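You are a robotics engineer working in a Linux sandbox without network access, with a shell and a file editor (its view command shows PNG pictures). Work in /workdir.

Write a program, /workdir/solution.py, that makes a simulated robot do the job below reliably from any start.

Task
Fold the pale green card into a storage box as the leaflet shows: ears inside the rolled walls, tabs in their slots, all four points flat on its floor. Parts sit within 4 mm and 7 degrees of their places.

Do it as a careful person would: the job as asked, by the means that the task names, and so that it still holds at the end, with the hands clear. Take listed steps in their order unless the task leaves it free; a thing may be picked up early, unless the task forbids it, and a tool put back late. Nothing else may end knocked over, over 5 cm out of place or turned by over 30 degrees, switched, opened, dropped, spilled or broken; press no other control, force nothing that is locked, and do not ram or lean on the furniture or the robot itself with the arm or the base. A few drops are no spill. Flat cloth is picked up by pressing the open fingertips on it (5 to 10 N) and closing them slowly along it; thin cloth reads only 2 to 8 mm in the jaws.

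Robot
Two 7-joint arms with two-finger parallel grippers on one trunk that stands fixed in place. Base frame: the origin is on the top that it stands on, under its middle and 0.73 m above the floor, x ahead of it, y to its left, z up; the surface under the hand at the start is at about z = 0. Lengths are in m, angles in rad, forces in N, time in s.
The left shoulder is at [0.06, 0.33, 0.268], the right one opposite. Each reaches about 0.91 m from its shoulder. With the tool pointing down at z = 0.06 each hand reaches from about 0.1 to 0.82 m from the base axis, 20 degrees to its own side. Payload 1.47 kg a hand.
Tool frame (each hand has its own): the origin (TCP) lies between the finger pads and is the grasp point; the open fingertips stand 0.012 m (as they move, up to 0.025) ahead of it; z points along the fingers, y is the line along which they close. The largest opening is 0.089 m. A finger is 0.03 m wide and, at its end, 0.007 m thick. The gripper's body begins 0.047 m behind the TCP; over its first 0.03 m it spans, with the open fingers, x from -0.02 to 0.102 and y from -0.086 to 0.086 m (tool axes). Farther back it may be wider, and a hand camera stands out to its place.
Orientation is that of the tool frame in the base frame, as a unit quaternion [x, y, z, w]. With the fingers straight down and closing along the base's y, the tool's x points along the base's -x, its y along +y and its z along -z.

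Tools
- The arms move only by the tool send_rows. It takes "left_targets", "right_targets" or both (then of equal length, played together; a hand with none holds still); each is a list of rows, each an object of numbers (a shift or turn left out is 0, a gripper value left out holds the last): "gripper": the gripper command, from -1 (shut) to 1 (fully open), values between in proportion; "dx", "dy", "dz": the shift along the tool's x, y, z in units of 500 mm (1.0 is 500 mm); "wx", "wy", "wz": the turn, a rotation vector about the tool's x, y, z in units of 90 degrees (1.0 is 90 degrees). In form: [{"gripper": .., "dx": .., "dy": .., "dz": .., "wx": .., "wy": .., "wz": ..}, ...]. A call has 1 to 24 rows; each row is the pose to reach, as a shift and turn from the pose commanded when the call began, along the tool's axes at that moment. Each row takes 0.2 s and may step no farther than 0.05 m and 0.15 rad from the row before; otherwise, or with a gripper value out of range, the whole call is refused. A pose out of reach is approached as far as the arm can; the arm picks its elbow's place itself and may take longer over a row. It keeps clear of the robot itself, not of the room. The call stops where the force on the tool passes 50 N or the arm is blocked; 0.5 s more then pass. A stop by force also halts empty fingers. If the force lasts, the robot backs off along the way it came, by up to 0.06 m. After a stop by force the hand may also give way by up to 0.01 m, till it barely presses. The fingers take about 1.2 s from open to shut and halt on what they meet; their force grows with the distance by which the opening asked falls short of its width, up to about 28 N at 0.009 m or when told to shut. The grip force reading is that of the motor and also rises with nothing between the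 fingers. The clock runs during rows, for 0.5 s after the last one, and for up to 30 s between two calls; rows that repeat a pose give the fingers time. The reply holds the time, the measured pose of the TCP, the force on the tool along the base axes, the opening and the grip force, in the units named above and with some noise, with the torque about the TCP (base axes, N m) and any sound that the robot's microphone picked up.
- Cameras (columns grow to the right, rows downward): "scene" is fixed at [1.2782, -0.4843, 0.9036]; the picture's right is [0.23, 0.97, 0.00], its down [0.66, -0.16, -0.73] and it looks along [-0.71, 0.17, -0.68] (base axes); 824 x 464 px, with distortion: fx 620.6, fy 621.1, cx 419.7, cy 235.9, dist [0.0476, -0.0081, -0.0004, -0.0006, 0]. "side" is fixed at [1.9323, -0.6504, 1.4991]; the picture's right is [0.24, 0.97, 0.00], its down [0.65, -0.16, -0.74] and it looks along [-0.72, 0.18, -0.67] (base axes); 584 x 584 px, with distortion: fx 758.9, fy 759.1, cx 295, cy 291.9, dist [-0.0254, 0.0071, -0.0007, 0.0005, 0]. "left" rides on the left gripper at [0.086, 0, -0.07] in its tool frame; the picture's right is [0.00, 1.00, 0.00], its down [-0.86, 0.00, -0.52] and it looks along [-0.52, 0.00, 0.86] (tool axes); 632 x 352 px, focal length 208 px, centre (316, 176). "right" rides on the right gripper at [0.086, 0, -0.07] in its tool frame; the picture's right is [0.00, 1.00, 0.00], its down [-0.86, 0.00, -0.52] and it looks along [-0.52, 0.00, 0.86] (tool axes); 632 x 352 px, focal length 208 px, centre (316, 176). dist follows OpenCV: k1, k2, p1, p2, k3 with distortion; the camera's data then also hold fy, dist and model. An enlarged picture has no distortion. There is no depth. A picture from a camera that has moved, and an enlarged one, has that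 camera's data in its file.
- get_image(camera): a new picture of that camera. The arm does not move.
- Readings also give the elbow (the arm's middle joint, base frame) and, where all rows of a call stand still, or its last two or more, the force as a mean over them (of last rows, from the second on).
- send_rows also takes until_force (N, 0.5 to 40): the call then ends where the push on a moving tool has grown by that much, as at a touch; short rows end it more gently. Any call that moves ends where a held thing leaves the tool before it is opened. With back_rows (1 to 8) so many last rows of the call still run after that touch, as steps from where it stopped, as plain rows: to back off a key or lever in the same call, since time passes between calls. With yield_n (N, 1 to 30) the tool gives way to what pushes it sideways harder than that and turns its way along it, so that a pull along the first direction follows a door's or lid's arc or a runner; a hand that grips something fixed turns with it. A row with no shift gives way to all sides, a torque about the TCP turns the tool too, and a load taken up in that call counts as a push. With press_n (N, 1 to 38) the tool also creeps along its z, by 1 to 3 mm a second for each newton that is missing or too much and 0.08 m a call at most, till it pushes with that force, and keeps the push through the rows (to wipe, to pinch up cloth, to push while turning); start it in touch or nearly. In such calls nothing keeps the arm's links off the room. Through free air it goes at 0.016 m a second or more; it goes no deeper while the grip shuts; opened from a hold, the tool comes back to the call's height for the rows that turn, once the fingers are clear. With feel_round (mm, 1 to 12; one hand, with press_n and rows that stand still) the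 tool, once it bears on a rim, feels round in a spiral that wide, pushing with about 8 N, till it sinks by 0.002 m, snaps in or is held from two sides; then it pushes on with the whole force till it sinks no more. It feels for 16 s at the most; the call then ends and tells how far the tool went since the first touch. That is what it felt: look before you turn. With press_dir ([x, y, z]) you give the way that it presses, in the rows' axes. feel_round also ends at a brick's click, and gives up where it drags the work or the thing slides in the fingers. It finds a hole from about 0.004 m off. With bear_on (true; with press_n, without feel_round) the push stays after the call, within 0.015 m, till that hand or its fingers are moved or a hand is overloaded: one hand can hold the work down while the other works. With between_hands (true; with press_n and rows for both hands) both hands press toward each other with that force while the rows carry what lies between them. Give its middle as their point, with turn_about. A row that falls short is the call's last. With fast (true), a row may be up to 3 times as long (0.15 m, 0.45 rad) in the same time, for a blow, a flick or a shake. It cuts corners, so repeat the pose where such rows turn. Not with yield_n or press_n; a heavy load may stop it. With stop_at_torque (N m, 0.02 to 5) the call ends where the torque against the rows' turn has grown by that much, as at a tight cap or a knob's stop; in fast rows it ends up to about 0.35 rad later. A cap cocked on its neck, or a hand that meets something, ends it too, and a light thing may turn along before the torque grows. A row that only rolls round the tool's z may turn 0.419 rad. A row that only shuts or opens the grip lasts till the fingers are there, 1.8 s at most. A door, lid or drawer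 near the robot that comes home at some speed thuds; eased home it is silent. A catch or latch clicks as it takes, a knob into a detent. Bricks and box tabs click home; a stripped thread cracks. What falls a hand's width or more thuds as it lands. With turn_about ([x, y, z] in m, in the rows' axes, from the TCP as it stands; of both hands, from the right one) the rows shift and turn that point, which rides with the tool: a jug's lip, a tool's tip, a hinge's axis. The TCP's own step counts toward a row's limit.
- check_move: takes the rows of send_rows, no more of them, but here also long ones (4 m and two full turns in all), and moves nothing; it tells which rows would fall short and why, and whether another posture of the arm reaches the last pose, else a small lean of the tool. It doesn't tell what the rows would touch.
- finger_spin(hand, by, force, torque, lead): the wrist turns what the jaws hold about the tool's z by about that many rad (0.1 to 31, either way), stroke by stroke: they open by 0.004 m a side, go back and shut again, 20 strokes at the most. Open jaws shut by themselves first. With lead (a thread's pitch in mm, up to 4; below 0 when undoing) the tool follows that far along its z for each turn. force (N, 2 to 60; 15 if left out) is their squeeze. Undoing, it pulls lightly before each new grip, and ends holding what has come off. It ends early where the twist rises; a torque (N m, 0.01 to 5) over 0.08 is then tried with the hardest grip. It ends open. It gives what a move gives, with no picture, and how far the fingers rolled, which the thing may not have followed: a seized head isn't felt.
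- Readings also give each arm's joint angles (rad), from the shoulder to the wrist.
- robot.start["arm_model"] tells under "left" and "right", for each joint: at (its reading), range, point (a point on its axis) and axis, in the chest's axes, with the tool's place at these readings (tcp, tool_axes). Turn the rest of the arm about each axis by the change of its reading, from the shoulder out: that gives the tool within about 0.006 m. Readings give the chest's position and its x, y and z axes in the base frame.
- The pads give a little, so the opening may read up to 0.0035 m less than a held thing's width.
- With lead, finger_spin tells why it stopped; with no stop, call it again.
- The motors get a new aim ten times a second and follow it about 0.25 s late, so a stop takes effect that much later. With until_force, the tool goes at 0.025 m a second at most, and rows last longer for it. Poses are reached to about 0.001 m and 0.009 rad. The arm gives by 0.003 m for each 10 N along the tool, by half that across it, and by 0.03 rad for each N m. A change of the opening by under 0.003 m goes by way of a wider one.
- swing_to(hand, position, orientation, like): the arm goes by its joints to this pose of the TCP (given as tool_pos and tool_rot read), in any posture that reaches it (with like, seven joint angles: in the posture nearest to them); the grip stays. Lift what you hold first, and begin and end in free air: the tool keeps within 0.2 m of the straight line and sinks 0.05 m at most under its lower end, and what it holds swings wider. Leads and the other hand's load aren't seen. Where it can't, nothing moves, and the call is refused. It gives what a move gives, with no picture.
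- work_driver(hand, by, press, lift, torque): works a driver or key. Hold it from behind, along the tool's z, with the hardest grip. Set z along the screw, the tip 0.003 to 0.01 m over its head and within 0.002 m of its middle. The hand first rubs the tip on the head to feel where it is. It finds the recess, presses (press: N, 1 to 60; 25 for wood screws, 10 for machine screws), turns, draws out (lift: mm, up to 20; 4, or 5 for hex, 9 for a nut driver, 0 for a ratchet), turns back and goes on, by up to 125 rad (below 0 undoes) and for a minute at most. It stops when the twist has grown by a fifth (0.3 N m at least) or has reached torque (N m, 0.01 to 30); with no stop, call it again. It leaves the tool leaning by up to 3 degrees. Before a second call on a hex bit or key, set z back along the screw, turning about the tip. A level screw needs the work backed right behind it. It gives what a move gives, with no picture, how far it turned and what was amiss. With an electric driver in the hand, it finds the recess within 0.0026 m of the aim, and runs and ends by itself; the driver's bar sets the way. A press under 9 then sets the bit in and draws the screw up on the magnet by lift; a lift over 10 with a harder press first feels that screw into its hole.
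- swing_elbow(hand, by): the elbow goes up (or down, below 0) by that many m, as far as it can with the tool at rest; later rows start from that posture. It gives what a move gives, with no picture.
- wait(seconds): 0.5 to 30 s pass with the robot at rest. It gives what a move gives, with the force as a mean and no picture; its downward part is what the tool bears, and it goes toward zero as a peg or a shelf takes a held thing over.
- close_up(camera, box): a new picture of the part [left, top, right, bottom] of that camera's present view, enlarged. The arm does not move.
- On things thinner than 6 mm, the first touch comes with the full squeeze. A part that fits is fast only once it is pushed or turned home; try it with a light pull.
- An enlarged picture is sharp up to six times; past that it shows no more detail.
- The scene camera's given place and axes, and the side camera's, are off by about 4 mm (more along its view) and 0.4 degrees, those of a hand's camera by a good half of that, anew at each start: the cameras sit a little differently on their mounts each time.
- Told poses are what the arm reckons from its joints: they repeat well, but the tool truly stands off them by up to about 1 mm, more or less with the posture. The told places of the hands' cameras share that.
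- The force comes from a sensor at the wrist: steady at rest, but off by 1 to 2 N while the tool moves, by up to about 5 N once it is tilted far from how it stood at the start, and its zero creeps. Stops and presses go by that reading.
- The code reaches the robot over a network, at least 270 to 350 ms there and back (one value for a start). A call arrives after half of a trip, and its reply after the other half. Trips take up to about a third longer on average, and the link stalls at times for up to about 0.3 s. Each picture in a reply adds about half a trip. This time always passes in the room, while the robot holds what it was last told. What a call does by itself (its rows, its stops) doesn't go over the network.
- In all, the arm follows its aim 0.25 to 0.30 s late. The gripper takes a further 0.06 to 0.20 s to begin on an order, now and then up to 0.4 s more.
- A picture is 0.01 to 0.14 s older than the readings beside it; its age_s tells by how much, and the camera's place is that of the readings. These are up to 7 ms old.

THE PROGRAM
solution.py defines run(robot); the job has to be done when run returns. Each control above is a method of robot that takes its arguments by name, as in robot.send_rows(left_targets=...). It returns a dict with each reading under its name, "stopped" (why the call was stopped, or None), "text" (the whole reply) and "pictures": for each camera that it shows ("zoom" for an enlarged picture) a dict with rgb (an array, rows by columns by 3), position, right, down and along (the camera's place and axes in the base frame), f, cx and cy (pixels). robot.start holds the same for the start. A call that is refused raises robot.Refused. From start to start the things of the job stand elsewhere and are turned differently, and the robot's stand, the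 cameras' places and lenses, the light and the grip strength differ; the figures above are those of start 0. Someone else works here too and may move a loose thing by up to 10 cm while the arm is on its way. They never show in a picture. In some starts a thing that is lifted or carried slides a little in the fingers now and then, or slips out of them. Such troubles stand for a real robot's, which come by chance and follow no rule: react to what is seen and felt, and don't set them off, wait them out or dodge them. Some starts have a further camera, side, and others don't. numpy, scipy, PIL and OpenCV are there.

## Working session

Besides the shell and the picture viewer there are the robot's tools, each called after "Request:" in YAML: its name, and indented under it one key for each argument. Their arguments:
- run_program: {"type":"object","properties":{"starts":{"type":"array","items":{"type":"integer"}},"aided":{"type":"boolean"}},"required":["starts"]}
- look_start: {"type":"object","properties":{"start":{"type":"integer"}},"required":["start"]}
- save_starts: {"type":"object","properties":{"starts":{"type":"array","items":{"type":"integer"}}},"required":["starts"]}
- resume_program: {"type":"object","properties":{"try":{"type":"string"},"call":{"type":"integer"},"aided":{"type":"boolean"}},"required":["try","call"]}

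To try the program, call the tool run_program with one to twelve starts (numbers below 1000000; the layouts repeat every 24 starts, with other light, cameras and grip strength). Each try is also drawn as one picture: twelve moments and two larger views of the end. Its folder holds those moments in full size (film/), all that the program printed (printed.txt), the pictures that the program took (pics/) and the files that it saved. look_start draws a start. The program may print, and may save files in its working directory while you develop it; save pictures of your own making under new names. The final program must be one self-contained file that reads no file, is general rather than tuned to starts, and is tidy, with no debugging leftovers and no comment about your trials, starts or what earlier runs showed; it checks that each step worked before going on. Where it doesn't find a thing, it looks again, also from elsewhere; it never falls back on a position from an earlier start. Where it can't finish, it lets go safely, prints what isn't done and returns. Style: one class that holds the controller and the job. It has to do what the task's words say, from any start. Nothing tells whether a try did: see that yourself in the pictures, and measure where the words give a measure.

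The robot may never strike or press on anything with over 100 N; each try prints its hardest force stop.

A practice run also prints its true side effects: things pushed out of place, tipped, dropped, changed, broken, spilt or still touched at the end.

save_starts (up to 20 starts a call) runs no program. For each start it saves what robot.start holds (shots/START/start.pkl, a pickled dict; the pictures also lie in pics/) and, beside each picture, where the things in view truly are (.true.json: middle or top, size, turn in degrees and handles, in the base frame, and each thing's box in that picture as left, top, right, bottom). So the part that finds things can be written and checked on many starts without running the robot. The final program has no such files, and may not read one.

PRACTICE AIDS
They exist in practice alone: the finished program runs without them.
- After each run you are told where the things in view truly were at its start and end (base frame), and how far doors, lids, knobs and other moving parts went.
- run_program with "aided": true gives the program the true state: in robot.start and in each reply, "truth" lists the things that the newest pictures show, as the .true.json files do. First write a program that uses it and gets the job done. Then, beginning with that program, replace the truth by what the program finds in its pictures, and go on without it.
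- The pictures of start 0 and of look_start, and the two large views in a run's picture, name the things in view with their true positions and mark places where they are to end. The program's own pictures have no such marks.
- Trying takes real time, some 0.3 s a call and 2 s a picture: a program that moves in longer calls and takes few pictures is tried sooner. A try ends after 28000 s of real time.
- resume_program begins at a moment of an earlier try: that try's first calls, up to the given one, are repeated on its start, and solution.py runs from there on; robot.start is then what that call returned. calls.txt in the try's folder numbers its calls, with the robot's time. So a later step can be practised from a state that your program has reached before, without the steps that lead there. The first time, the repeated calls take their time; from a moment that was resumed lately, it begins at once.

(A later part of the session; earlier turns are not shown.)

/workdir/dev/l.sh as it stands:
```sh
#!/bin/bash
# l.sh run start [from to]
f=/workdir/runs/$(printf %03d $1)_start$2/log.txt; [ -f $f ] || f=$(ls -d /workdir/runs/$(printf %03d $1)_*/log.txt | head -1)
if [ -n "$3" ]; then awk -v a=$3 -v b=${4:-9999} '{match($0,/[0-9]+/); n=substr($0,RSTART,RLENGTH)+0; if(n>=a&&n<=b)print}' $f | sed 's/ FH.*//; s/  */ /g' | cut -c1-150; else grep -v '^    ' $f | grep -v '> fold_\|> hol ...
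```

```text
truly, at the start (base frame, m): pale green storage box middle [0.385, 0.438, 0.01], turned -91.0 degrees; pale green storage box back wall middle [0.465, 0.437, 0.01], turned to -0.0 degrees (shut 90.0, open 0.0); pale green storage box left wall middle [0.386, 0.518, 0.01], turned to -0.0 degrees (shut 90.0, open 0.0); pale green storage box left near ear middle [0.458, 0.516, 0.01], turned to -0.0 degrees (shut 90.0, open 0.0); pale green storage box back rim middle [0.492, 0.436, 0.01], turned to -0.0 degrees (shut 90.0, open 0.0); pale green storage box left rim middle [0.386, 0.545, 0.01], turned to -0.0 degrees (shut 90.0, open 0.0); pale green storage box right wall middle [0.384, 0.358, 0.01], turned to -0.0 degrees (shut 90.0, open 0.0); storage box board middle [0.442, 0.379, 0.005], turned -136.0 degrees; pale green storage box front wall middle [0.305, 0.439, 0.01], turned to -0.0 degrees (shut 90.0, open 0.0); pale green storage box right far ear middle [0.456, 0.357, 0.01], turned to -0.0 degrees (shut 90.0, open 0.0); pale green storage box back inner wall middle [0.519, 0.436, 0.01], turned to -0.0 degrees (shut 90.0, open 0.0); pale green storage box left far ear middle [0.314, 0.518, 0.01], turned to -0.0 degrees (shut 90.0, open 0.0); pale green storage box left inner wall middle [0.386, 0.571, 0.01], turned to -0.0 degrees (shut 90.0, open 0.0); storage box leaflet middle [0.558, 0.26, 0.142], turned -136.0 degrees; pale green storage box right rim middle [0.383, 0.33, 0.01], turned to -0.0 degrees (shut 90.0, open 0.0); pale green storage box front rim middle [0.277, 0.439, 0.01], turned to -0.0 degrees (shut 90.0, open 0.0)
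truly, at the end (base frame, m): pale green storage box middle [0.348, 0.426, 0.01], turned 179.0 degrees; pale green storage box right far ear middle [0.311, 0.372, 0.035], turned to 84.3 degrees (shut 90.0, open 0.0); pale green storage box back inner wall middle [0.345, 0.292, 0.011], turned to -0.0 degrees (shut 90.0, open 0.0); pale green storage box back rim middle [0.346, 0.318, 0.011], turned to -0.0 degrees (shut 90.0, open 0.0); pale green storage box back point middle [0.344, 0.252, 0.012], turned to -0.0 degrees (shut -90.0, open 0.0); pale green storage box back wall middle [0.346, 0.345, 0.01], turned to 0.8 degrees (shut 90.0, open 0.0); pale green storage box right rim middle [0.295, 0.427, 0.06], turned to 94.8 degrees (shut 90.0, open 0.0); pale green storage box front point middle [0.352, 0.593, 0.023], turned to 51.7 degrees (shut -90.0, open 0.0); pale green storage box left near ear middle [0.383, 0.369, 0.035], turned to 80.8 degrees (shut 90.0, open 0.0); pale green storage box right inner wall middle [0.298, 0.427, 0.036], turned to 84.4 degrees (shut 90.0, open 0.0); pale green storage box right wall middle [0.293, 0.427, 0.035], turned to 88.9 degrees (shut 90.0, open 0.0); pale green storage box front inner wall middle [0.351, 0.559, 0.01], turned to 0.2 degrees (shut 90.0, open 0.0); pale green storage box front rim middle [0.35, 0.533, 0.01], turned to 0.1 degrees (shut 90.0, open 0.0); pale green storage box right near ear middle [0.313, 0.482, 0.035], turned to 81.6 degrees (shut 90.0, open 0.0); pale green storage box left far ear middle [0.385, 0.48, 0.035], turned to 83.1 degrees (shut 90.0, open 0.0); pale green storage box right point middle [0.315, 0.426, 0.012], turned to -88.0 degrees (shut -90.0, open 0.0)
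truly, parts that move: pale green storage box back wall turns from 90 (shut) to 0 (open) degrees: -0 at the start, -0 to 0.8 on the way, 0.8 at the end; pale green storage box left wall turns from 90 (shut) to 0 (open) degrees: -0 at the start, -0.3 to 92.3 on the way, 89 at the end; pale green storage box left near ear turns from 90 (shut) to 0 (open) degrees: -0 at the start, -0 to 143.1 on the way, 80.8 at the end; pale green storage box back rim turns from 90 (shut) to 0 (open) degrees: -0 at the start, -0 to -0 on the way, -0 at the end; pale green storage box left rim turns from 90 (shut) to 0 (open) degrees: -0 at the start, -0.1 to 96 on the way, 86.7 at the end; pale green storage box right wall turns from 90 (shut) to 0 (open) degrees: -0 at the start, -0.3 to 92.2 on the way, 88.9 at the end; pale green storage box front wall turns from 90 (shut) to 0 (open) degrees: -0 at the start, -0 to 8.4 on the way, 8.4 at the end; pale green storage box right far ear turns from 90 (shut) to 0 (open) degrees: -0 at the start, -0 to 147.4 on the way, 84.3 at the end
{'layout': 10}
[93] !! crease_flap: SLIP c
[93] !! fold_flap: SLIP c
Trouble: SLIP c
[167] !! crease_flap: the left hand felt nothing under it
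[167] !! fold_flap: the left hand felt nothing under it
Trouble: the left hand felt nothing under it
[260] !! crease_flap: the fingers leave the tab no room to swing
[260] !! fold_flap: the fingers leave the tab no room to swing
Trouble: the fingers leave the tab no room to swing
[354] !! crease_flap: the left hand felt nothing under it
[354] !! fold_flap: the left hand felt nothing under it
Trouble: the left hand felt nothing under it
[446] !! crease_flap: the left hand felt nothing under it
[446] !! fold_flap: the left hand felt nothing under it
Trouble: the left hand felt nothing under it
[539] !! crease_flap: the left hand felt nothing under it
[539] !! fold_flap: the left hand felt nothing under it
Trouble: the left hand felt nothing under it
[786] !! crease_flap: SLIP d
[786] !! fold_flap: SLIP d
Trouble: SLIP d
[901] !! crease_flap: SLIP e
[901] !! fold_flap: SLIP e
Trouble: SLIP e
Trouble: the right arm fell short of its aim (out of reach)
Not done: plain wall, plain wall
END 904 l:?,?,?,?,81,83 r:89,95,84,-88,82,84 f:?,0,0,52 [88.  1. 88.  0.]

start 60: the program ran to its end; ended at 1672 s after 843 calls; force stops 0; side effects: none; picture: runs/063_start60/film.png
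truly, at the start (base frame, m): pale green storage box middle [0.526, -0.318, 0.01], turned -179.0 degrees; storage box leaflet middle [0.354, -0.498, 0.142], turned 136.0 degrees; pale green storage box right far ear middle [0.449, -0.392, 0.01], turned to -0.0 degrees (shut 90.0, open 0.0); pale green storage box front point middle [0.523, -0.145, 0.01], turned to -0.0 degrees (shut -90.0, open 0.0); pale green storage box right point middle [0.353, -0.322, 0.01], turned to -0.0 degrees (shut -90.0, open 0.0); pale green storage box right inner wall middle [0.393, -0.321, 0.01], turned to -0.0 degrees (shut 90.0, open 0.0); storage box board middle [0.469, -0.378, 0.005], turned 136.0 degrees; pale green storage box right rim middle [0.419, -0.321, 0.01], turned to -0.0 degrees (shut 90.0, open 0.0); pale green storage box front inner wall middle [0.524, -0.185, 0.01], turned to -0.0 degrees (shut 90.0, open 0.0); pale green storage box right wall middle [0.446, -0.32, 0.01], turned to -0.0 degrees (shut 90.0, open 0.0); pale green storage box back inner wall middle [0.529, -0.452, 0.01], turned to -0.0 degrees (shut 90.0, open 0.0); pale green storage box back rim middle [0.529, -0.426, 0.01], turned to -0.0 degrees (shut 90.0, open 0.0); pale green storage box right near ear middle [0.446, -0.248, 0.01], turned to -0.0 degrees (shut 90.0, open 0.0); pale green storage box back point middle [0.53, -0.492, 0.01], turned to -0.0 degrees (shut -90.0, open 0.0); pale green storage box back wall middle [0.528, -0.399, 0.01], turned to -0.0 degrees (shut 90.0, open 0.0); pale green storage box front rim middle [0.524, -0.211, 0.01], turned to -0.0 degrees (shut 90.0, open 0.0)
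truly, at the end (base frame, m): pale green storage box middle [0.478, -0.228, 0.01], turned -88.0 degrees; pale green storage box front rim middle [0.425, -0.23, 0.06], turned to 91.6 degrees (shut 90.0, open 0.0); pale green storage box right rim middle [0.48, -0.282, 0.06], turned to 96.3 degrees (shut 90.0, open 0.0); pale green storage box left rim middle [0.477, -0.175, 0.06], turned to 96.2 degrees (shut 90.0, open 0.0); pale green storage box back rim middle [0.531, -0.227, 0.06], turned to 92.3 degrees (shut 90.0, open 0.0); pale green storage box front inner wall middle [0.428, -0.23, 0.036], turned to 87.5 degrees (shut 90.0, open 0.0); pale green storage box front wall middle [0.423, -0.23, 0.035], turned to 89.4 degrees (shut 90.0, open 0.0); pale green storage box right near ear middle [0.427, -0.266, 0.035], turned to 89.4 degrees (shut 90.0, open 0.0); pale green storage box right inner wall middle [0.48, -0.279, 0.036], turned to 82.9 degrees (shut 90.0, open 0.0); pale green storage box left far ear middle [0.424, -0.194, 0.035], turned to 89.4 degrees (shut 90.0, open 0.0); pale green storage box right wall middle [0.48, -0.284, 0.035], turned to 88.9 degrees (shut 90.0, open 0.0); pale green storage box left inner wall middle [0.477, -0.178, 0.036], turned to 82.9 degrees (shut 90.0, open 0.0); pale green storage box left wall middle [0.477, -0.173, 0.035], turned to 88.9 degrees (shut 90.0, open 0.0); pale green storage box back inner wall middle [0.528, -0.227, 0.036], turned to 86.9 degrees (shut 90.0, open 0.0); pale green storage box back wall middle [0.534, -0.227, 0.035], turned to 89.4 degrees (shut 90.0, open 0.0); pale green storage box right far ear middle [0.532, -0.263, 0.035], turned to 89.4 degrees (shut 90.0, open 0.0)
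truly, parts that move: pale green storage box right far ear turns from 90 (shut) to 0 (open) degrees: -0 at the start, -0 to 142.5 on the way, 89.4 at the end; pale green storage box front point turns from -90 (shut) to 0 (open) degrees: -0 at the start, -122.6 to 89.8 on the way, -88.1 at the end; pale green storage box right point turns from -90 (shut) to 0 (open) degrees: -0 at the start, -90.6 to 89.5 on the way, -88.1 at the end; pale green storage box right inner wall turns from 90 (shut) to 0 (open) degrees: -0 at the start, -0 to 92.4 on the way, 82.9 at the end; pale green storage box right rim turns from 90 (shut) to 0 (open) degrees: -0 at the start, -0.1 to 96.4 on the way, 96.3 at the end; pale green storage box front inner wall turns from 90 (shut) to 0 (open) degrees: -0 at the start, -1.1 to 110.2 on the way, 87.5 at the end; pale green storage box right wall turns from 90 (shut) to 0 (open) degrees: -0 at the start, -0.3 to 92 on the way, 88.9 at the end; pale green storage box back inner wall turns from 90 (shut) to 0 (open) degrees: -0 at the start, -0.1 to 128.2 on the way, 86.9 at the end
{'layout': 12}
[108] !! crease_flap: SLIP e
[108] !! fold_flap: SLIP e
Trouble: SLIP e
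[306] !! crease_flap: SLIP f
[306] !! fold_flap: SLIP f
Trouble: SLIP f
[398] !! crease_flap: SLIP a
[398] !! fold_flap: SLIP a
Trouble: SLIP a
[542] !! crease_flap: SLIP b
[542] !! fold_flap: SLIP b
Trouble: SLIP b
[584] !! pinch_point: the card is not between the fingers
[584] !! fold_flap: the card is not between the fingers
Trouble: the card is not between the fingers
The box is folded: all four walls stand and their tabs have clicked home.
RIMS before 0 l:88.7,93.1,86.1 r:88.7,93.0,86.2 b:89.4,92.0,87.1 f:89.4,91.6,87.5
RIMS 15 l:88.7,95.5,83.6 r:88.7,93.4,85.8 b:89.4,91.9,87.2 f:89.4,91.6,87.6
RIMS 22 l:88.8,96.4,82.8 r:88.8,96.3,82.8 b:89.4,92.4,86.8 f:89.4,91.3,87.9
Trouble: the right hand felt nothing under it
RIMS 30 l:88.9,96.2,82.9 r:88.9,96.3,82.9 b:89.4,92.3,86.9 f:89.4,91.6,87.5
END 843 l:89,96,83,?,?,89 r:89,96,83,?,89,89 b:89,92,87,? f:89,92,88,? [88. 88. 88. 88.]

start 105: the program ran to its end; ended at 1249 s after 625 calls; force stops 0; side effects: none; picture: runs/063_start105/film.png
truly, at the start (base frame, m): pale green storage box middle [0.417, 0.476, 0.01], turned -87.0 degrees; pale green storage box left wall middle [0.413, 0.556, 0.01], turned to -0.0 degrees (shut 90.0, open 0.0); pale green storage box back wall middle [0.497, 0.48, 0.01], turned to -0.0 degrees (shut 90.0, open 0.0); pale green storage box front wall middle [0.337, 0.471, 0.01], turned to -0.0 degrees (shut 90.0, open 0.0); pale green storage box right wall middle [0.421, 0.396, 0.01], turned to -0.0 degrees (shut 90.0, open 0.0); pale green storage box left rim middle [0.412, 0.583, 0.01], turned to -0.0 degrees (shut 90.0, open 0.0); pale green storage box left near ear middle [0.485, 0.558, 0.01], turned to -0.0 degrees (shut 90.0, open 0.0);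 pale green storage box left far ear middle [0.341, 0.551, 0.01], turned to -0.0 degrees (shut 90.0, open 0.0); storage box board middle [0.478, 0.42, 0.005], turned -132.0 degrees; pale green storage box back rim middle [0.525, 0.481, 0.01], turned to -0.0 degrees (shut 90.0, open 0.0); pale green storage box front rim middle [0.31, 0.47, 0.01], turned to -0.0 degrees (shut 90.0, open 0.0); pale green storage box right far ear middle [0.493, 0.4, 0.01], turned to -0.0 degrees (shut 90.0, open 0.0); pale green storage box right near ear middle [0.349, 0.393, 0.01], turned to -0.0 degrees (shut 90.0, open 0.0); pale green storage box right rim middle [0.423, 0.368, 0.01], turned to -0.0 degrees (shut 90.0, open 0.0); pale green storage box left inner wall middle [0.41, 0.609, 0.01], turned to -0.0 degrees (shut 90.0, open 0.0); pale green storage box back inner wall middle [0.551, 0.482, 0.01], turned to -0.0 degrees (shut 90.0, open 0.0)
truly, at the end (base frame, m): pale green storage box middle [0.409, 0.476, 0.01], turned -6.0 degrees; pale green storage box left rim middle [0.358, 0.482, 0.06], turned to 93.4 degrees (shut 90.0, open 0.0); pale green storage box front rim middle [0.404, 0.424, 0.06], turned to 92.5 degrees (shut 90.0, open 0.0); pale green storage box back rim middle [0.415, 0.529, 0.06], turned to 95.6 degrees (shut 90.0, open 0.0); pale green storage box right rim middle [0.462, 0.471, 0.06], turned to 95.9 degrees (shut 90.0, open 0.0); pale green storage box left inner wall middle [0.36, 0.482, 0.036], turned to 85.8 degrees (shut 90.0, open 0.0); pale green storage box left wall middle [0.355, 0.482, 0.035], turned to 91.2 degrees (shut 90.0, open 0.0); pale green storage box front inner wall middle [0.404, 0.427, 0.036], turned to 86.7 degrees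 (shut 90.0, open 0.0); pale green storage box left far ear middle [0.369, 0.428, 0.034], turned to 89.4 degrees (shut 90.0, open 0.0); pale green storage box front wall middle [0.403, 0.421, 0.035], turned to 89.4 degrees (shut 90.0, open 0.0); pale green storage box back inner wall middle [0.415, 0.526, 0.036], turned to 83.6 degrees (shut 90.0, open 0.0); pale green storage box left near ear middle [0.38, 0.533, 0.034], turned to 89.4 degrees (shut 90.0, open 0.0); pale green storage box back wall middle [0.415, 0.531, 0.035], turned to 89.4 degrees (shut 90.0, open 0.0); pale green storage box right near ear middle [0.439, 0.42, 0.035], turned to 89.4 degrees (shut 90.0, open 0.0); pale green storage box right inner wall middle [0.459, 0.471, 0.036], turned to 83.3 degrees (shut 90.0, open 0.0); pale green storage box right wall middle [0.464, 0.47, 0.035], turned to 89.3 degrees (shut 90.0, open 0.0)
truly, parts that move: pale green storage box left wall turns from 90 (shut) to 0 (open) degrees: -0 at the start, -0.3 to 92.2 on the way, 91.2 at the end; pale green storage box back wall turns from 90 (shut) to 0 (open) degrees: -0 at the start, -0.3 to 90.3 on the way, 89.4 at the end; pale green storage box front wall turns from 90 (shut) to 0 (open) degrees: -0 at the start, -0.4 to 90.6 on the way, 89.4 at the end; pale green storage box right wall turns from 90 (shut) to 0 (open) degrees: -0 at the start, -0.3 to 92.2 on the way, 89.3 at the end; pale green storage box left rim turns from 90 (shut) to 0 (open) degrees: -0 at the start, -0.1 to 95.8 on the way, 93.4 at the end; pale green storage box left near ear turns from 90 (shut) to 0 (open) degrees: -0 at the start, -0 to 146 on the way, 89.4 at the end; pale green storage box left far ear turns from 90 (shut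) to 0 (open) degrees: -0 at the start, -0 to 144.3 on the way, 89.4 at the end; pale green storage box back rim turns from 90 (shut) to 0 (open) degrees: -0 at the start, -0.1 to 95.7 on the way, 95.6 at the end
{'layout': 9}
The box is folded: all four walls stand and their tabs have clicked home.
RIMS before 3 l:88.7,88.4,90.8 r:88.7,90.8,88.3 b:89.4,90.9,88.3 f:89.4,91.4,87.7
RIMS 15 l:90.1,94.1,85.1 r:88.5,96.6,82.5 b:89.4,91.4,87.7 f:89.4,91.4,87.8
RIMS 22 l:91.3,93.4,85.7 r:88.6,96.7,82.5 b:89.4,91.9,87.3 f:89.4,91.4,87.8
Trouble: the left hand felt nothing under it
RIMS 30 l:91.2,93.4,85.8 r:89.3,95.9,83.3 b:89.4,95.6,83.6 f:89.4,92.5,86.7
END 625 l:91,93,86,?,89,89 r:89,96,83,?,89,? b:89,96,84,? f:89,92,87,? [88. 88. 88. 88.]

start 118: the program ran to its end; ended at 1509 s after 757 calls; force stops 0; side effects: none; picture: runs/063_start118/film.png
truly, at the start (base frame, m): pale green storage box middle [0.555, -0.271, 0.01], turned -3.0 degrees; storage box leaflet middle [0.372, -0.496, 0.142], turned 135.0 degrees; pale green storage box left far ear middle [0.473, -0.34, 0.01], turned to -0.0 degrees (shut 90.0, open 0.0); storage box board middle [0.49, -0.379, 0.005], turned 135.0 degrees; pale green storage box front point middle [0.548, -0.445, 0.01], turned to -0.0 degrees (shut -90.0, open 0.0); pale green storage box front inner wall middle [0.549, -0.405, 0.01], turned to -0.0 degrees (shut 90.0, open 0.0); pale green storage box left inner wall middle [0.422, -0.265, 0.01], turned to 0.0 degrees (shut 90.0, open 0.0); pale green storage box left point middle [0.381, -0.264, 0.01], turned to -0.0 degrees (shut -90.0, open 0.0); pale green storage box front rim middle [0.55, -0.379, 0.01], turned to -0.0 degrees (shut 90.0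, open 0.0); pale green storage box left rim middle [0.448, -0.266, 0.01], turned to -0.0 degrees (shut 90.0, open 0.0); pale green storage box front wall middle [0.552, -0.351, 0.01], turned to -0.0 degrees (shut 90.0, open 0.0); pale green storage box left wall middle [0.475, -0.268, 0.01], turned to -0.0 degrees (shut 90.0, open 0.0); pale green storage box back point middle [0.563, -0.098, 0.01], turned to -0.0 degrees (shut -90.0, open 0.0); pale green storage box left near ear middle [0.479, -0.196, 0.01], turned to -0.0 degrees (shut 90.0, open 0.0); pale green storage box back inner wall middle [0.561, -0.137, 0.01], turned to -0.0 degrees (shut 90.0, open 0.0); pale green storage box right near ear middle [0.631, -0.347, 0.01], turned to -0.0 degrees (shut 90.0, open 0.0)
truly, at the end (base frame, m): pale green storage box middle [0.504, -0.225, 0.01], turned 89.0 degrees; pale green storage box back rim middle [0.451, -0.224, 0.06], turned to 92.1 degrees (shut 90.0, open 0.0); pale green storage box left rim middle [0.503, -0.279, 0.06], turned to 96.2 degrees (shut 90.0, open 0.0); pale green storage box right rim middle [0.505, -0.172, 0.06], turned to 96.1 degrees (shut 90.0, open 0.0); pale green storage box front rim middle [0.557, -0.226, 0.06], turned to 93.2 degrees (shut 90.0, open 0.0); pale green storage box back inner wall middle [0.454, -0.225, 0.036], turned to 87.0 degrees (shut 90.0, open 0.0); pale green storage box back wall middle [0.449, -0.224, 0.035], turned to 89.4 degrees (shut 90.0, open 0.0); pale green storage box left near ear middle [0.451, -0.261, 0.035], turned to 89.4 degrees (shut 90.0, open 0.0); pale green storage box right far ear middle [0.452, -0.188, 0.035], turned to 89.4 degrees (shut 90.0, open 0.0); pale green storage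 box left inner wall middle [0.503, -0.276, 0.036], turned to 82.9 degrees (shut 90.0, open 0.0); pale green storage box right inner wall middle [0.505, -0.175, 0.036], turned to 83.0 degrees (shut 90.0, open 0.0); pale green storage box left wall middle [0.503, -0.281, 0.035], turned to 89.0 degrees (shut 90.0, open 0.0); pale green storage box right wall middle [0.505, -0.17, 0.035], turned to 89.0 degrees (shut 90.0, open 0.0); pale green storage box front inner wall middle [0.554, -0.226, 0.036], turned to 86.0 degrees (shut 90.0, open 0.0); pale green storage box front wall middle [0.559, -0.226, 0.035], turned to 89.4 degrees (shut 90.0, open 0.0); pale green storage box left far ear middle [0.556, -0.262, 0.035], turned to 89.4 degrees (shut 90.0, open 0.0)
truly, parts that move: pale green storage box left far ear turns from 90 (shut) to 0 (open) degrees: -0 at the start, -0 to 140.8 on the way, 89.4 at the end; pale green storage box front point turns from -90 (shut) to 0 (open) degrees: -0 at the start, -122.3 to 90 on the way, -88.3 at the end; pale green storage box front inner wall turns from 90 (shut) to 0 (open) degrees: -0 at the start, -0.1 to 114.4 on the way, 86 at the end; pale green storage box left inner wall turns from 90 (shut) to 0 (open) degrees: 0 at the start, 0 to 95.6 on the way, 82.9 at the end; pale green storage box left point turns from -90 (shut) to 0 (open) degrees: -0 at the start, -122.5 to 89.6 on the way, -88.1 at the end; pale green storage box front rim turns from 90 (shut) to 0 (open) degrees: -0 at the start, -0.1 to 94 on the way, 93.2 at the end; pale green storage box left rim turns from 90 (shut) to 0 (open) degrees: -0 at the start, -0.2 to 96.6 on the way, 96.2 at the end; pale green storage box front wall turns from 90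 (shut) to 0 (open) degrees: -0 at the start, -0.4 to 90 on the way, 89.4 at the end
{'layout': 22}
The box is folded: all four walls stand and their tabs have clicked home.
RIMS before 3 l:88.5,92.8,86.3 r:88.5,90.9,88.2 b:89.4,91.1,88.0 f:89.4,91.2,88.0
RIMS 15 l:88.6,95.2,83.9 r:88.6,95.0,84.2 b:89.4,91.0,88.1 f:89.4,91.5,87.7
RIMS 22 l:88.8,96.4,82.8 r:88.7,96.4,82.7 b:89.4,91.0,88.2 f:89.4,92.5,86.7
Trouble: the right hand felt nothing under it
RIMS 30 l:89.0,96.2,82.9 r:89.0,96.1,83.0 b:89.4,92.1,87.0 f:89.4,93.2,86.0
END 757 l:89,96,83,?,89,89 r:89,96,83,?,?,89 b:89,92,87,? f:89,93,86,? [88. 88. 88. 88.]

start 97: the program ran to its end; ended at 1157 s after 581 calls; force stops 0; side effects: none; picture: runs/063_start97/film.png
truly, at the start (base frame, m): pale green storage box middle [0.385, 0.436, 0.01], turned -91.0 degrees; pale green storage box left wall middle [0.386, 0.516, 0.01], turned to -0.0 degrees (shut 90.0, open 0.0); pale green storage box left near ear middle [0.458, 0.514, 0.01], turned to -0.0 degrees (shut 90.0, open 0.0); pale green storage box left rim middle [0.386, 0.543, 0.01], turned to -0.0 degrees (shut 90.0, open 0.0); pale green storage box back wall middle [0.465, 0.435, 0.01], turned to -0.0 degrees (shut 90.0, open 0.0); pale green storage box left inner wall middle [0.386, 0.57, 0.01], turned to -0.0 degrees (shut 90.0, open 0.0); pale green storage box back rim middle [0.492, 0.434, 0.01], turned to -0.0 degrees (shut 90.0, open 0.0); pale green storage box left far ear middle [0.314, 0.516, 0.01], turned to -0.0 degrees (shut 90.0, open 0.0); pale green storage box back inner wall middle [0.519, 0.434, 0.01], turned to -0.0 degrees (shut 90.0, open 0.0); pale green storage box front wall middle [0.304,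 0.437, 0.01], turned to -0.0 degrees (shut 90.0, open 0.0); storage box board middle [0.442, 0.377, 0.005], turned -136.0 degrees; pale green storage box left point middle [0.387, 0.61, 0.01], turned to -0.0 degrees (shut -90.0, open 0.0); pale green storage box right wall middle [0.384, 0.356, 0.01], turned to -0.0 degrees (shut 90.0, open 0.0); pale green storage box right far ear middle [0.456, 0.356, 0.01], turned to -0.0 degrees (shut 90.0, open 0.0); pale green storage box front rim middle [0.277, 0.437, 0.01], turned to -0.0 degrees (shut 90.0, open 0.0); pale green storage box back point middle [0.558, 0.434, 0.01], turned to -0.0 degrees (shut -90.0, open 0.0)
truly, at the end (base frame, m): pale green storage box middle [0.374, 0.425, 0.01], turned 1.0 degrees; pale green storage box left rim middle [0.322, 0.424, 0.06], turned to 93.3 degrees (shut 90.0, open 0.0); pale green storage box front rim middle [0.374, 0.372, 0.06], turned to 92.6 degrees (shut 90.0, open 0.0); pale green storage box back rim middle [0.373, 0.478, 0.06], turned to 95.5 degrees (shut 90.0, open 0.0); pale green storage box right rim middle [0.427, 0.425, 0.06], turned to 95.9 degrees (shut 90.0, open 0.0); pale green storage box left inner wall middle [0.325, 0.424, 0.036], turned to 85.8 degrees (shut 90.0, open 0.0); pale green storage box left wall middle [0.319, 0.424, 0.035], turned to 91.2 degrees (shut 90.0, open 0.0); pale green storage box front inner wall middle [0.374, 0.375, 0.036], turned to 86.6 degrees (shut 90.0, open 0.0); pale green storage box back inner wall middle [0.373, 0.475, 0.036], turned to 83.6 degrees (shut 90.0, open 0.0); pale green storage box left far ear middle [0.339, 0.372, 0.034], turned to 89.4 degrees (shut 90.0, open 0.0); pale green storage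 box front wall middle [0.374, 0.369, 0.035], turned to 89.4 degrees (shut 90.0, open 0.0); pale green storage box left near ear middle [0.338, 0.477, 0.034], turned to 89.4 degrees (shut 90.0, open 0.0); pale green storage box back wall middle [0.373, 0.48, 0.035], turned to 89.4 degrees (shut 90.0, open 0.0); pale green storage box right inner wall middle [0.424, 0.425, 0.036], turned to 83.3 degrees (shut 90.0, open 0.0); pale green storage box right wall middle [0.429, 0.425, 0.035], turned to 89.3 degrees (shut 90.0, open 0.0); pale green storage box right near ear middle [0.41, 0.372, 0.035], turned to 89.4 degrees (shut 90.0, open 0.0)
truly, parts that move: pale green storage box left wall turns from 90 (shut) to 0 (open) degrees: -0 at the start, -0.3 to 92.2 on the way, 91.2 at the end; pale green storage box left near ear turns from 90 (shut) to 0 (open) degrees: -0 at the start, -0 to 144.4 on the way, 89.4 at the end; pale green storage box left rim turns from 90 (shut) to 0 (open) degrees: -0 at the start, -0.1 to 95.9 on the way, 93.3 at the end; pale green storage box back wall turns from 90 (shut) to 0 (open) degrees: -0 at the start, -0.3 to 90.5 on the way, 89.4 at the end; pale green storage box left inner wall turns from 90 (shut) to 0 (open) degrees: -0 at the start, -0 to 114.4 on the way, 85.8 at the end; pale green storage box back rim turns from 90 (shut) to 0 (open) degrees: -0 at the start, -0.1 to 95.6 on the way, 95.5 at the end; pale green storage box left far ear turns from 90 (shut) to 0 (open) degrees: -0 at the start, -0 to 147.3 on the way, 89.4 at the end; pale green storage box back inner wall turns from 90 (shut) to 0 (open) degrees: -0 at the start, -0.1 to 127.6 on the way, 83.6 at the end
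{'layout': 1}
The box is folded: all four walls stand and their tabs have clicked home.
RIMS before 6 l:88.6,88.2,91.0 r:88.6,91.3,87.9 b:89.4,91.1,88.0 f:89.4,91.1,88.1
RIMS 15 l:89.3,95.5,83.7 r:88.5,96.7,82.4 b:89.4,91.3,87.9 f:89.4,91.0,88.2
RIMS 22 l:91.2,93.3,85.8 r:88.7,96.5,82.6 b:89.4,92.3,86.8 f:89.4,91.1,88.1
Trouble: the left hand felt nothing under it
RIMS 30 l:91.2,93.3,85.8 r:89.3,95.9,83.3 b:89.4,95.5,83.6 f:89.4,92.6,86.6
END 581 l:91,93,86,?,89,89 r:89,96,83,?,89,? b:89,96,84,? f:89,93,87,? [88. 88. 88. 88.]

start 64: the simulator could not run this start; take another

start 75: the program ran to its end; ended at 1287 s after 641 calls; force stops 0; side effects: none; picture: runs/063_start75/film.png
truly, at the start (base frame, m): pale green storage box middle [0.519, -0.34, 0.01], turned 178.0 degrees; storage box leaflet middle [0.339, -0.511, 0.142], turned 133.0 degrees; pale green storage box right far ear middle [0.438, -0.41, 0.01], turned to -0.0 degrees (shut 90.0, open 0.0); pale green storage box right rim middle [0.412, -0.337, 0.01], turned to -0.0 degrees (shut 90.0, open 0.0); pale green storage box right inner wall middle [0.386, -0.336, 0.01], turned to -0.0 degrees (shut 90.0, open 0.0); storage box board middle [0.46, -0.397, 0.005], turned 133.0 degrees; pale green storage box right wall middle [0.439, -0.338, 0.01], turned to -0.0 degrees (shut 90.0, open 0.0); pale green storage box right point middle [0.346, -0.335, 0.01], turned to -0.0 degrees (shut -90.0, open 0.0); pale green storage box front point middle [0.524, -0.166, 0.01], turned to -0.0 degrees (shut -90.0, open 0.0); pale green storage box back wall middle [0.517, -0.42, 0.01], turned to -0.0 degrees (shut 90.0, open 0.0); pale green storage box back rim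 middle [0.516, -0.447, 0.01], turned to -0.0 degrees (shut 90.0, open 0.0); pale green storage box back inner wall middle [0.516, -0.474, 0.01], turned to -0.0 degrees (shut 90.0, open 0.0); pale green storage box front inner wall middle [0.523, -0.206, 0.01], turned to -0.0 degrees (shut 90.0, open 0.0); pale green storage box back point middle [0.515, -0.514, 0.01], turned to -0.0 degrees (shut -90.0, open 0.0); pale green storage box right near ear middle [0.442, -0.266, 0.01], turned to -0.0 degrees (shut 90.0, open 0.0); pale green storage box front rim middle [0.522, -0.232, 0.01], turned to -0.0 degrees (shut 90.0, open 0.0)
truly, at the end (base frame, m): pale green storage box middle [0.478, -0.246, 0.01], turned -95.0 degrees; pale green storage box front rim middle [0.425, -0.242, 0.06], turned to 92.2 degrees (shut 90.0, open 0.0); pale green storage box right rim middle [0.474, -0.299, 0.06], turned to 96.1 degrees (shut 90.0, open 0.0); pale green storage box left rim middle [0.482, -0.193, 0.06], turned to 96.1 degrees (shut 90.0, open 0.0); pale green storage box back rim middle [0.531, -0.251, 0.06], turned to 93.1 degrees (shut 90.0, open 0.0); pale green storage box front inner wall middle [0.428, -0.242, 0.036], turned to 87.0 degrees (shut 90.0, open 0.0); pale green storage box front wall middle [0.423, -0.242, 0.035], turned to 89.4 degrees (shut 90.0, open 0.0); pale green storage box right near ear middle [0.422, -0.278, 0.035], turned to 89.4 degrees (shut 90.0, open 0.0); pale green storage box right inner wall middle [0.474, -0.296, 0.036], turned to 83.0 degrees (shut 90.0, open 0.0); pale green storage box left far ear middle [0.428, -0.206, 0.035], turned to 89.4 degrees (shut 90.0, open 0.0); pale green storage box right wall middle [0.473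, -0.301, 0.035], turned to 89.0 degrees (shut 90.0, open 0.0); pale green storage box left inner wall middle [0.482, -0.196, 0.036], turned to 83.0 degrees (shut 90.0, open 0.0); pale green storage box left wall middle [0.483, -0.191, 0.035], turned to 89.0 degrees (shut 90.0, open 0.0); pale green storage box back inner wall middle [0.528, -0.25, 0.036], turned to 86.1 degrees (shut 90.0, open 0.0); pale green storage box back wall middle [0.533, -0.251, 0.035], turned to 89.4 degrees (shut 90.0, open 0.0); pale green storage box right far ear middle [0.528, -0.287, 0.035], turned to 89.4 degrees (shut 90.0, open 0.0)
truly, parts that move: pale green storage box right far ear turns from 90 (shut) to 0 (open) degrees: -0 at the start, -0 to 140.5 on the way, 89.4 at the end; pale green storage box right rim turns from 90 (shut) to 0 (open) degrees: -0 at the start, -0.1 to 96.6 on the way, 96.1 at the end; pale green storage box right inner wall turns from 90 (shut) to 0 (open) degrees: -0 at the start, -0 to 97.6 on the way, 83 at the end; pale green storage box right wall turns from 90 (shut) to 0 (open) degrees: -0 at the start, -0.3 to 92.2 on the way, 89 at the end; pale green storage box right point turns from -90 (shut) to 0 (open) degrees: -0 at the start, -121.6 to 89.7 on the way, -88.2 at the end; pale green storage box front point turns from -90 (shut) to 0 (open) degrees: -0 at the start, -122.8 to 89.7 on the way, -88.2 at the end; pale green storage box back wall turns from 90 (shut) to 0 (open) degrees: -0 at the start, -0.3 to 90.3 on the way, 89.4 at the end; pale green storage box back rim turns from 90 (shut) to 0 (open) degrees: -0 at the start, -0.1 to 94.4 on the way, 93.1 at the end
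{'layout': 3}
The box is folded: all four walls stand and their tabs have clicked home.
RIMS before 3 l:88.7,94.2,85.0 r:88.7,94.1,85.0 b:89.4,92.5,86.7 f:89.4,91.2,88.0
RIMS 15 l:88.7,96.4,82.7 r:88.7,96.3,82.8 b:89.4,92.0,87.2 f:89.4,91.1,88.0
RIMS 22 l:88.8,96.4,82.7 r:88.8,96.3,82.8 b:89.4,92.7,86.4 f:89.4,91.1,88.1
Trouble: the right hand felt nothing under it
RIMS 30 l:89.0,96.1,83.0 r:89.0,96.1,83.0 b:89.4,93.1,86.1 f:89.4,92.2,87.0
END 641 l:89,96,83,?,?,89 r:89,96,83,?,89,89 b:89,93,86,? f:89,92,87,? [88. 88. 88. 88.]

start 65: the program ran to its end; ended at 1338 s after 646 calls; force stops 0; side effects: none; picture: runs/063_start65/film.png
truly, at the start (base frame, m): pale green storage box middle [0.567, -0.343, 0.01], turned 179.0 degrees; storage box leaflet middle [0.389, -0.516, 0.142], turned 134.0 degrees; pale green storage box right far ear middle [0.487, -0.414, 0.01], turned to -0.0 degrees (shut 90.0, open 0.0); pale green storage box back inner wall middle [0.565, -0.477, 0.01], turned to -0.0 degrees (shut 90.0, open 0.0); pale green storage box back point middle [0.565, -0.517, 0.01], turned to -0.0 degrees (shut -90.0, open 0.0); storage box board middle [0.508, -0.401, 0.005], turned 134.0 degrees; pale green storage box back rim middle [0.566, -0.451, 0.01], turned to -0.0 degrees (shut 90.0, open 0.0); pale green storage box back wall middle [0.566, -0.423, 0.01], turned to -0.0 degrees (shut 90.0, open 0.0); pale green storage box front point middle [0.57, -0.169, 0.01], turned to -0.0 degrees (shut -90.0, open 0.0); pale green storage box right rim middle [0.46, -0.341, 0.01], turned to -0.0 degrees (shut 90.0, open 0.0); pale green storage box right inner wall middle [0.434, -0.341, 0.01], turned to -0.0 degrees (shut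 90.0, open 0.0); pale green storage box right wall middle [0.487, -0.342, 0.01], turned to -0.0 degrees (shut 90.0, open 0.0); pale green storage box right point middle [0.394, -0.34, 0.01], turned to -0.0 degrees (shut -90.0, open 0.0); pale green storage box front inner wall middle [0.57, -0.209, 0.01], turned to -0.0 degrees (shut 90.0, open 0.0); pale green storage box front rim middle [0.569, -0.236, 0.01], turned to -0.0 degrees (shut 90.0, open 0.0); pale green storage box left near ear middle [0.646, -0.416, 0.01], turned to -0.0 degrees (shut 90.0, open 0.0)
truly, at the end (base frame, m): pale green storage box middle [0.516, -0.245, 0.01], turned -91.0 degrees; pale green storage box front rim middle [0.463, -0.244, 0.06], turned to 94.2 degrees (shut 90.0, open 0.0); pale green storage box right rim middle [0.515, -0.298, 0.06], turned to 95.8 degrees (shut 90.0, open 0.0); pale green storage box left rim middle [0.517, -0.192, 0.06], turned to 95.8 degrees (shut 90.0, open 0.0); pale green storage box back rim middle [0.569, -0.246, 0.06], turned to 95.3 degrees (shut 90.0, open 0.0); pale green storage box front inner wall middle [0.466, -0.244, 0.036], turned to 85.0 degrees (shut 90.0, open 0.0); pale green storage box front wall middle [0.461, -0.244, 0.035], turned to 89.4 degrees (shut 90.0, open 0.0); pale green storage box right near ear middle [0.463, -0.28, 0.035], turned to 89.4 degrees (shut 90.0, open 0.0); pale green storage box right inner wall middle [0.515, -0.295, 0.036], turned to 83.3 degrees (shut 90.0, open 0.0); pale green storage box left far ear middle [0.464, -0.208, 0.035], turned to 89.4 degrees (shut 90.0, open 0.0); pale green storage box left inner wall middle [0.517, -0.195, 0.036], turned to 83.4 degrees (shut 90.0, open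 0.0); pale green storage box right wall middle [0.515, -0.301, 0.035], turned to 89.3 degrees (shut 90.0, open 0.0); pale green storage box left wall middle [0.517, -0.19, 0.035], turned to 89.3 degrees (shut 90.0, open 0.0); pale green storage box back inner wall middle [0.566, -0.246, 0.036], turned to 83.9 degrees (shut 90.0, open 0.0); pale green storage box back wall middle [0.571, -0.246, 0.035], turned to 89.4 degrees (shut 90.0, open 0.0); pale green storage box right far ear middle [0.568, -0.282, 0.035], turned to 89.4 degrees (shut 90.0, open 0.0)
truly, parts that move: pale green storage box right far ear turns from 90 (shut) to 0 (open) degrees: -0 at the start, -0 to 152.4 on the way, 89.4 at the end; pale green storage box back inner wall turns from 90 (shut) to 0 (open) degrees: -0 at the start, -0.1 to 116.4 on the way, 83.9 at the end; pale green storage box back point turns from -90 (shut) to 0 (open) degrees: -0 at the start, -123.1 to 89.6 on the way, -88.5 at the end; pale green storage box back rim turns from 90 (shut) to 0 (open) degrees: -0 at the start, -0.1 to 95.6 on the way, 95.3 at the end; pale green storage box back wall turns from 90 (shut) to 0 (open) degrees: -0 at the start, -0.3 to 90.4 on the way, 89.4 at the end; pale green storage box front point turns from -90 (shut) to 0 (open) degrees: -0 at the start, -122.5 to 89.9 on the way, -88.4 at the end; pale green storage box right rim turns from 90 (shut) to 0 (open) degrees: -0 at the start, -0.1 to 96.4 on the way, 95.8 at the end; pale green storage box right inner wall turns from 90 (shut) to 0 (open) degrees: -0 at the start, -0 to 94.6 on the way, 83.3 at the end
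{'layout': 17}
The box is folded: all four walls stand and their tabs have clicked home.
RIMS before 6 l:88.9,94.4,84.7 r:88.9,94.3,84.8 b:89.4,93.4,85.8 f:89.4,92.7,86.4
RIMS 15 l:88.9,96.1,83.1 r:88.9,96.1,83.1 b:89.4,93.3,85.9 f:89.4,92.7,86.5
RIMS 22 l:89.1,96.0,83.2 r:89.1,96.0,83.1 b:89.4,94.3,84.9 f:89.4,93.1,86.1
Trouble: the right hand felt nothing under it
RIMS 30 l:89.3,95.8,83.4 r:89.3,95.8,83.3 b:89.4,95.3,83.9 f:89.4,94.2,85.0
END 646 l:89,96,83,?,?,89 r:89,96,83,?,89,89 b:89,95,84,? f:89,94,85,? [88. 88. 88. 88.]
```

```bash
cd /workdir
dev/l.sh 63 34 111 167 | cut -c1-100 | awk 'NR<8||NR%2==0'; echo; grep -B22 "^Trouble" runs/063_start97/log.txt | sed 's/ FH.*//; s/  */ /g' | cut -c1-100 | awk 'NR<6||NR%4==0'
```

```text
 [111] l tip [147.5 1. 102.4] err [-0.2 1.1 0.3] F [ 0.1 -0.1 0.3] o 88.4
 [112] l tip [147.1 -0.1 101.6] err [-0.5 -0.1 -0.5] F [0.1 0.1 0.3] o 88.4
 [113] l tip [147.6 -0.3 49.3] err [-0. -0.3 -0.8] F [-0.2 -0.2 0. ] o 88.4
 [114] l tip [137.3 -0.1 49.9] err [ 0.6 -0.2 0. ] F [-0.3 -0. 0.3] o 2.0
 [115] l tip [157.6 -0.7 17.1] err [ 0.5 -0.7 0.2] F [-0.7 -0. 1.1] o 2.4
[115] > crease_flap [0]
 [116] l tip [156.8 -1. 12.8] err [-0.4 -1. -0.1] F [ 0.9 -0.1 0.3] o 2.0
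 [117] l tip [157.1 -0.8 10.9] err [-0.1 -0.8 -0.3] F [ 1.3 -0.1 0.6] o 2.0
 [119] l tip [157.4 -0.9 8.1] err [ 0.3 -0.9 0. ] F [ 0.6 -0.1 0.6] o 2.0
 [121] l tip [157.6 -0.8 5.2] err [ 0.5 -0.8 0.1] F [ 2.3 -0.2 1.2] o 2.0
 [123] l tip [157.7 -0.8 2.5] err [ 0.5 -0.8 0.3] F [ 2. -1.6 1.6] o 2.0
 [125] l tip [156.9 0. 14.9] err [-0.2 -0. -0.2] F [-1.9 0.4 0.3] o 2.0
 [127] l tip [157. -0.1 12.8] err [-0.2 -0.1 -0.6] F [ 0. -0.2 0.3] o 2.0
 [129] l tip [157.2 -0.2 9.9] err [ 0. -0.2 -0.2] F [0.4 0. 0.2] o 2.0
 [131] l tip [157.5 -0.1 6.4] err [ 0.3 -0.1 -0.4] F [ 1.1 -0.2 0.7] o 2.0
 [133] l tip [157.7 -0.1 3.2] err [ 0.6 -0.1 -0.4] F [ 0. -0.1 1.2] o 2.0
 [135] l tip [157.6 -0.4 2.2] err [ 0.6 -0.4 1.3] F [-1.1 0.6 4.3] o 2.0
 [137] snap l:1,8,12,67,82,84
 [139] l tip [157. -0.7 16.5] err [-0.1 -0.7 -1. ] F [-0.3 -0. 0.1] o 2.0
 [141] l tip [156.9 -0.8 13.5] err [-0.2 -0.8 -0.5] F [ 0.4 -0.2 0.2] o 2.0
 [143] l tip [157.4 -1. 9.8] err [ 0.3 -1. -0.8] F [ 0.8 -0.2 0.1] o 2.0
 [145] l tip [157.8 -0.9 6.9] err [ 0.7 -0.9 -0.2] F [ 0.2 -0.2 0.1] o 2.0
 [147] l tip [157.9 -0.7 3.3] err [ 0.8 -0.7 -0.3] F [0.2 0.1 0.9] o 2.0
 [149] l tip [157.8 -0.7 1.7] err [ 0.7 -0.7 0.7] F [2.2 1. 4.2] o 2.0
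 [151] snap l:6,8,0,74,82,84 r:2,0,0,?,0,0 tilt 1
 [153] l tip [156.3 0.1 22.4] err [-0.7 0. -1.3] F [-2.8 -0.5 0.3] o 2.0
 [155] l tip [156.7 -0.1 19.8] err [-0.3 -0.1 -0.5] F [-3.3 0.2 0.3] o 2.0
 [157] l tip [157. 0.1 16. ] err [-0.1 0.1 -0.9] F [0.2 0.1 0.2] o 2.0
 [159] l tip [157.3 0. 13.4] err [ 0.2 -0. 0.1] F [ 0.8 -0.1 0.3] o 2.0
 [161] l tip [157.7 -0.1 9.6] err [ 0.6 -0.1 -0.4] F [ 1.2 -0.5 0.7] o 2.0
 [163] l tip [158.1 0. 6.9] err [ 1. 0. -0.1] F [ 2.7 -0.8 1.1] o 2.0
 [165] l tip [157.9 -0.1 4.4] err [ 0.8 -0.1 0. ] F [ 2.4 -0.2 0.9] o 2.0
 [167] l tip [157.8 -0.2 2.6] err [ 0.7 -0.2 1.1] F [2.4 0.4 3.6] o 2.0
[167] !! fold_flap: the left hand felt nothing under it

 [541] snap l:92,93,86,-91,?,90 r:89,96,83,-88,91,? b:?,92,?,? f:90,93,86,-90
 [542] l tip [-52.8 0.6 77.1] err [-0.4 0.6 0.1] F [ 0.4 0.4 -0.3] o 0.0
 [543] l tip [ -0.2 -52.5 77.3] err [-0.1 -0.1 0.3] F [ 0.8 0.5 -0.3] o 0.0
 [544] l tip [ -0.2 -52.7 77.4] err [-0.1 -0.1 0.4] F [ 0.9 0.3 -0.4] o 0.0
 [545] l tip [ -0.6 -52.3 58.4] err [-0.5 0.3 -0.6] F [ 0.7 0.4 -0.4] o 0.0
 [548] l tip [ 0.2 -56.2 51.2] err [ 0.1 -3.4 5.7] F [-1.1 0.4 11.2] o 0.0
 [552] l tip [ 2.3 -64.2 49.6] err [ 2.1 -10.8 15.4] F [-1.5 -4.1 27. ] o 0.0
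 [556] l tip [ 0.5 -53. 29.5] err [ 0.5 -0.4 0.3] F [ 0.7 0.3 -0.6] o 0.0
 [560] l tip [ 0.5 -53.3 17.1] err [ 0.5 -0.7 -0.1] F [ 0.8 0.4 -0.5] o 0.0
```

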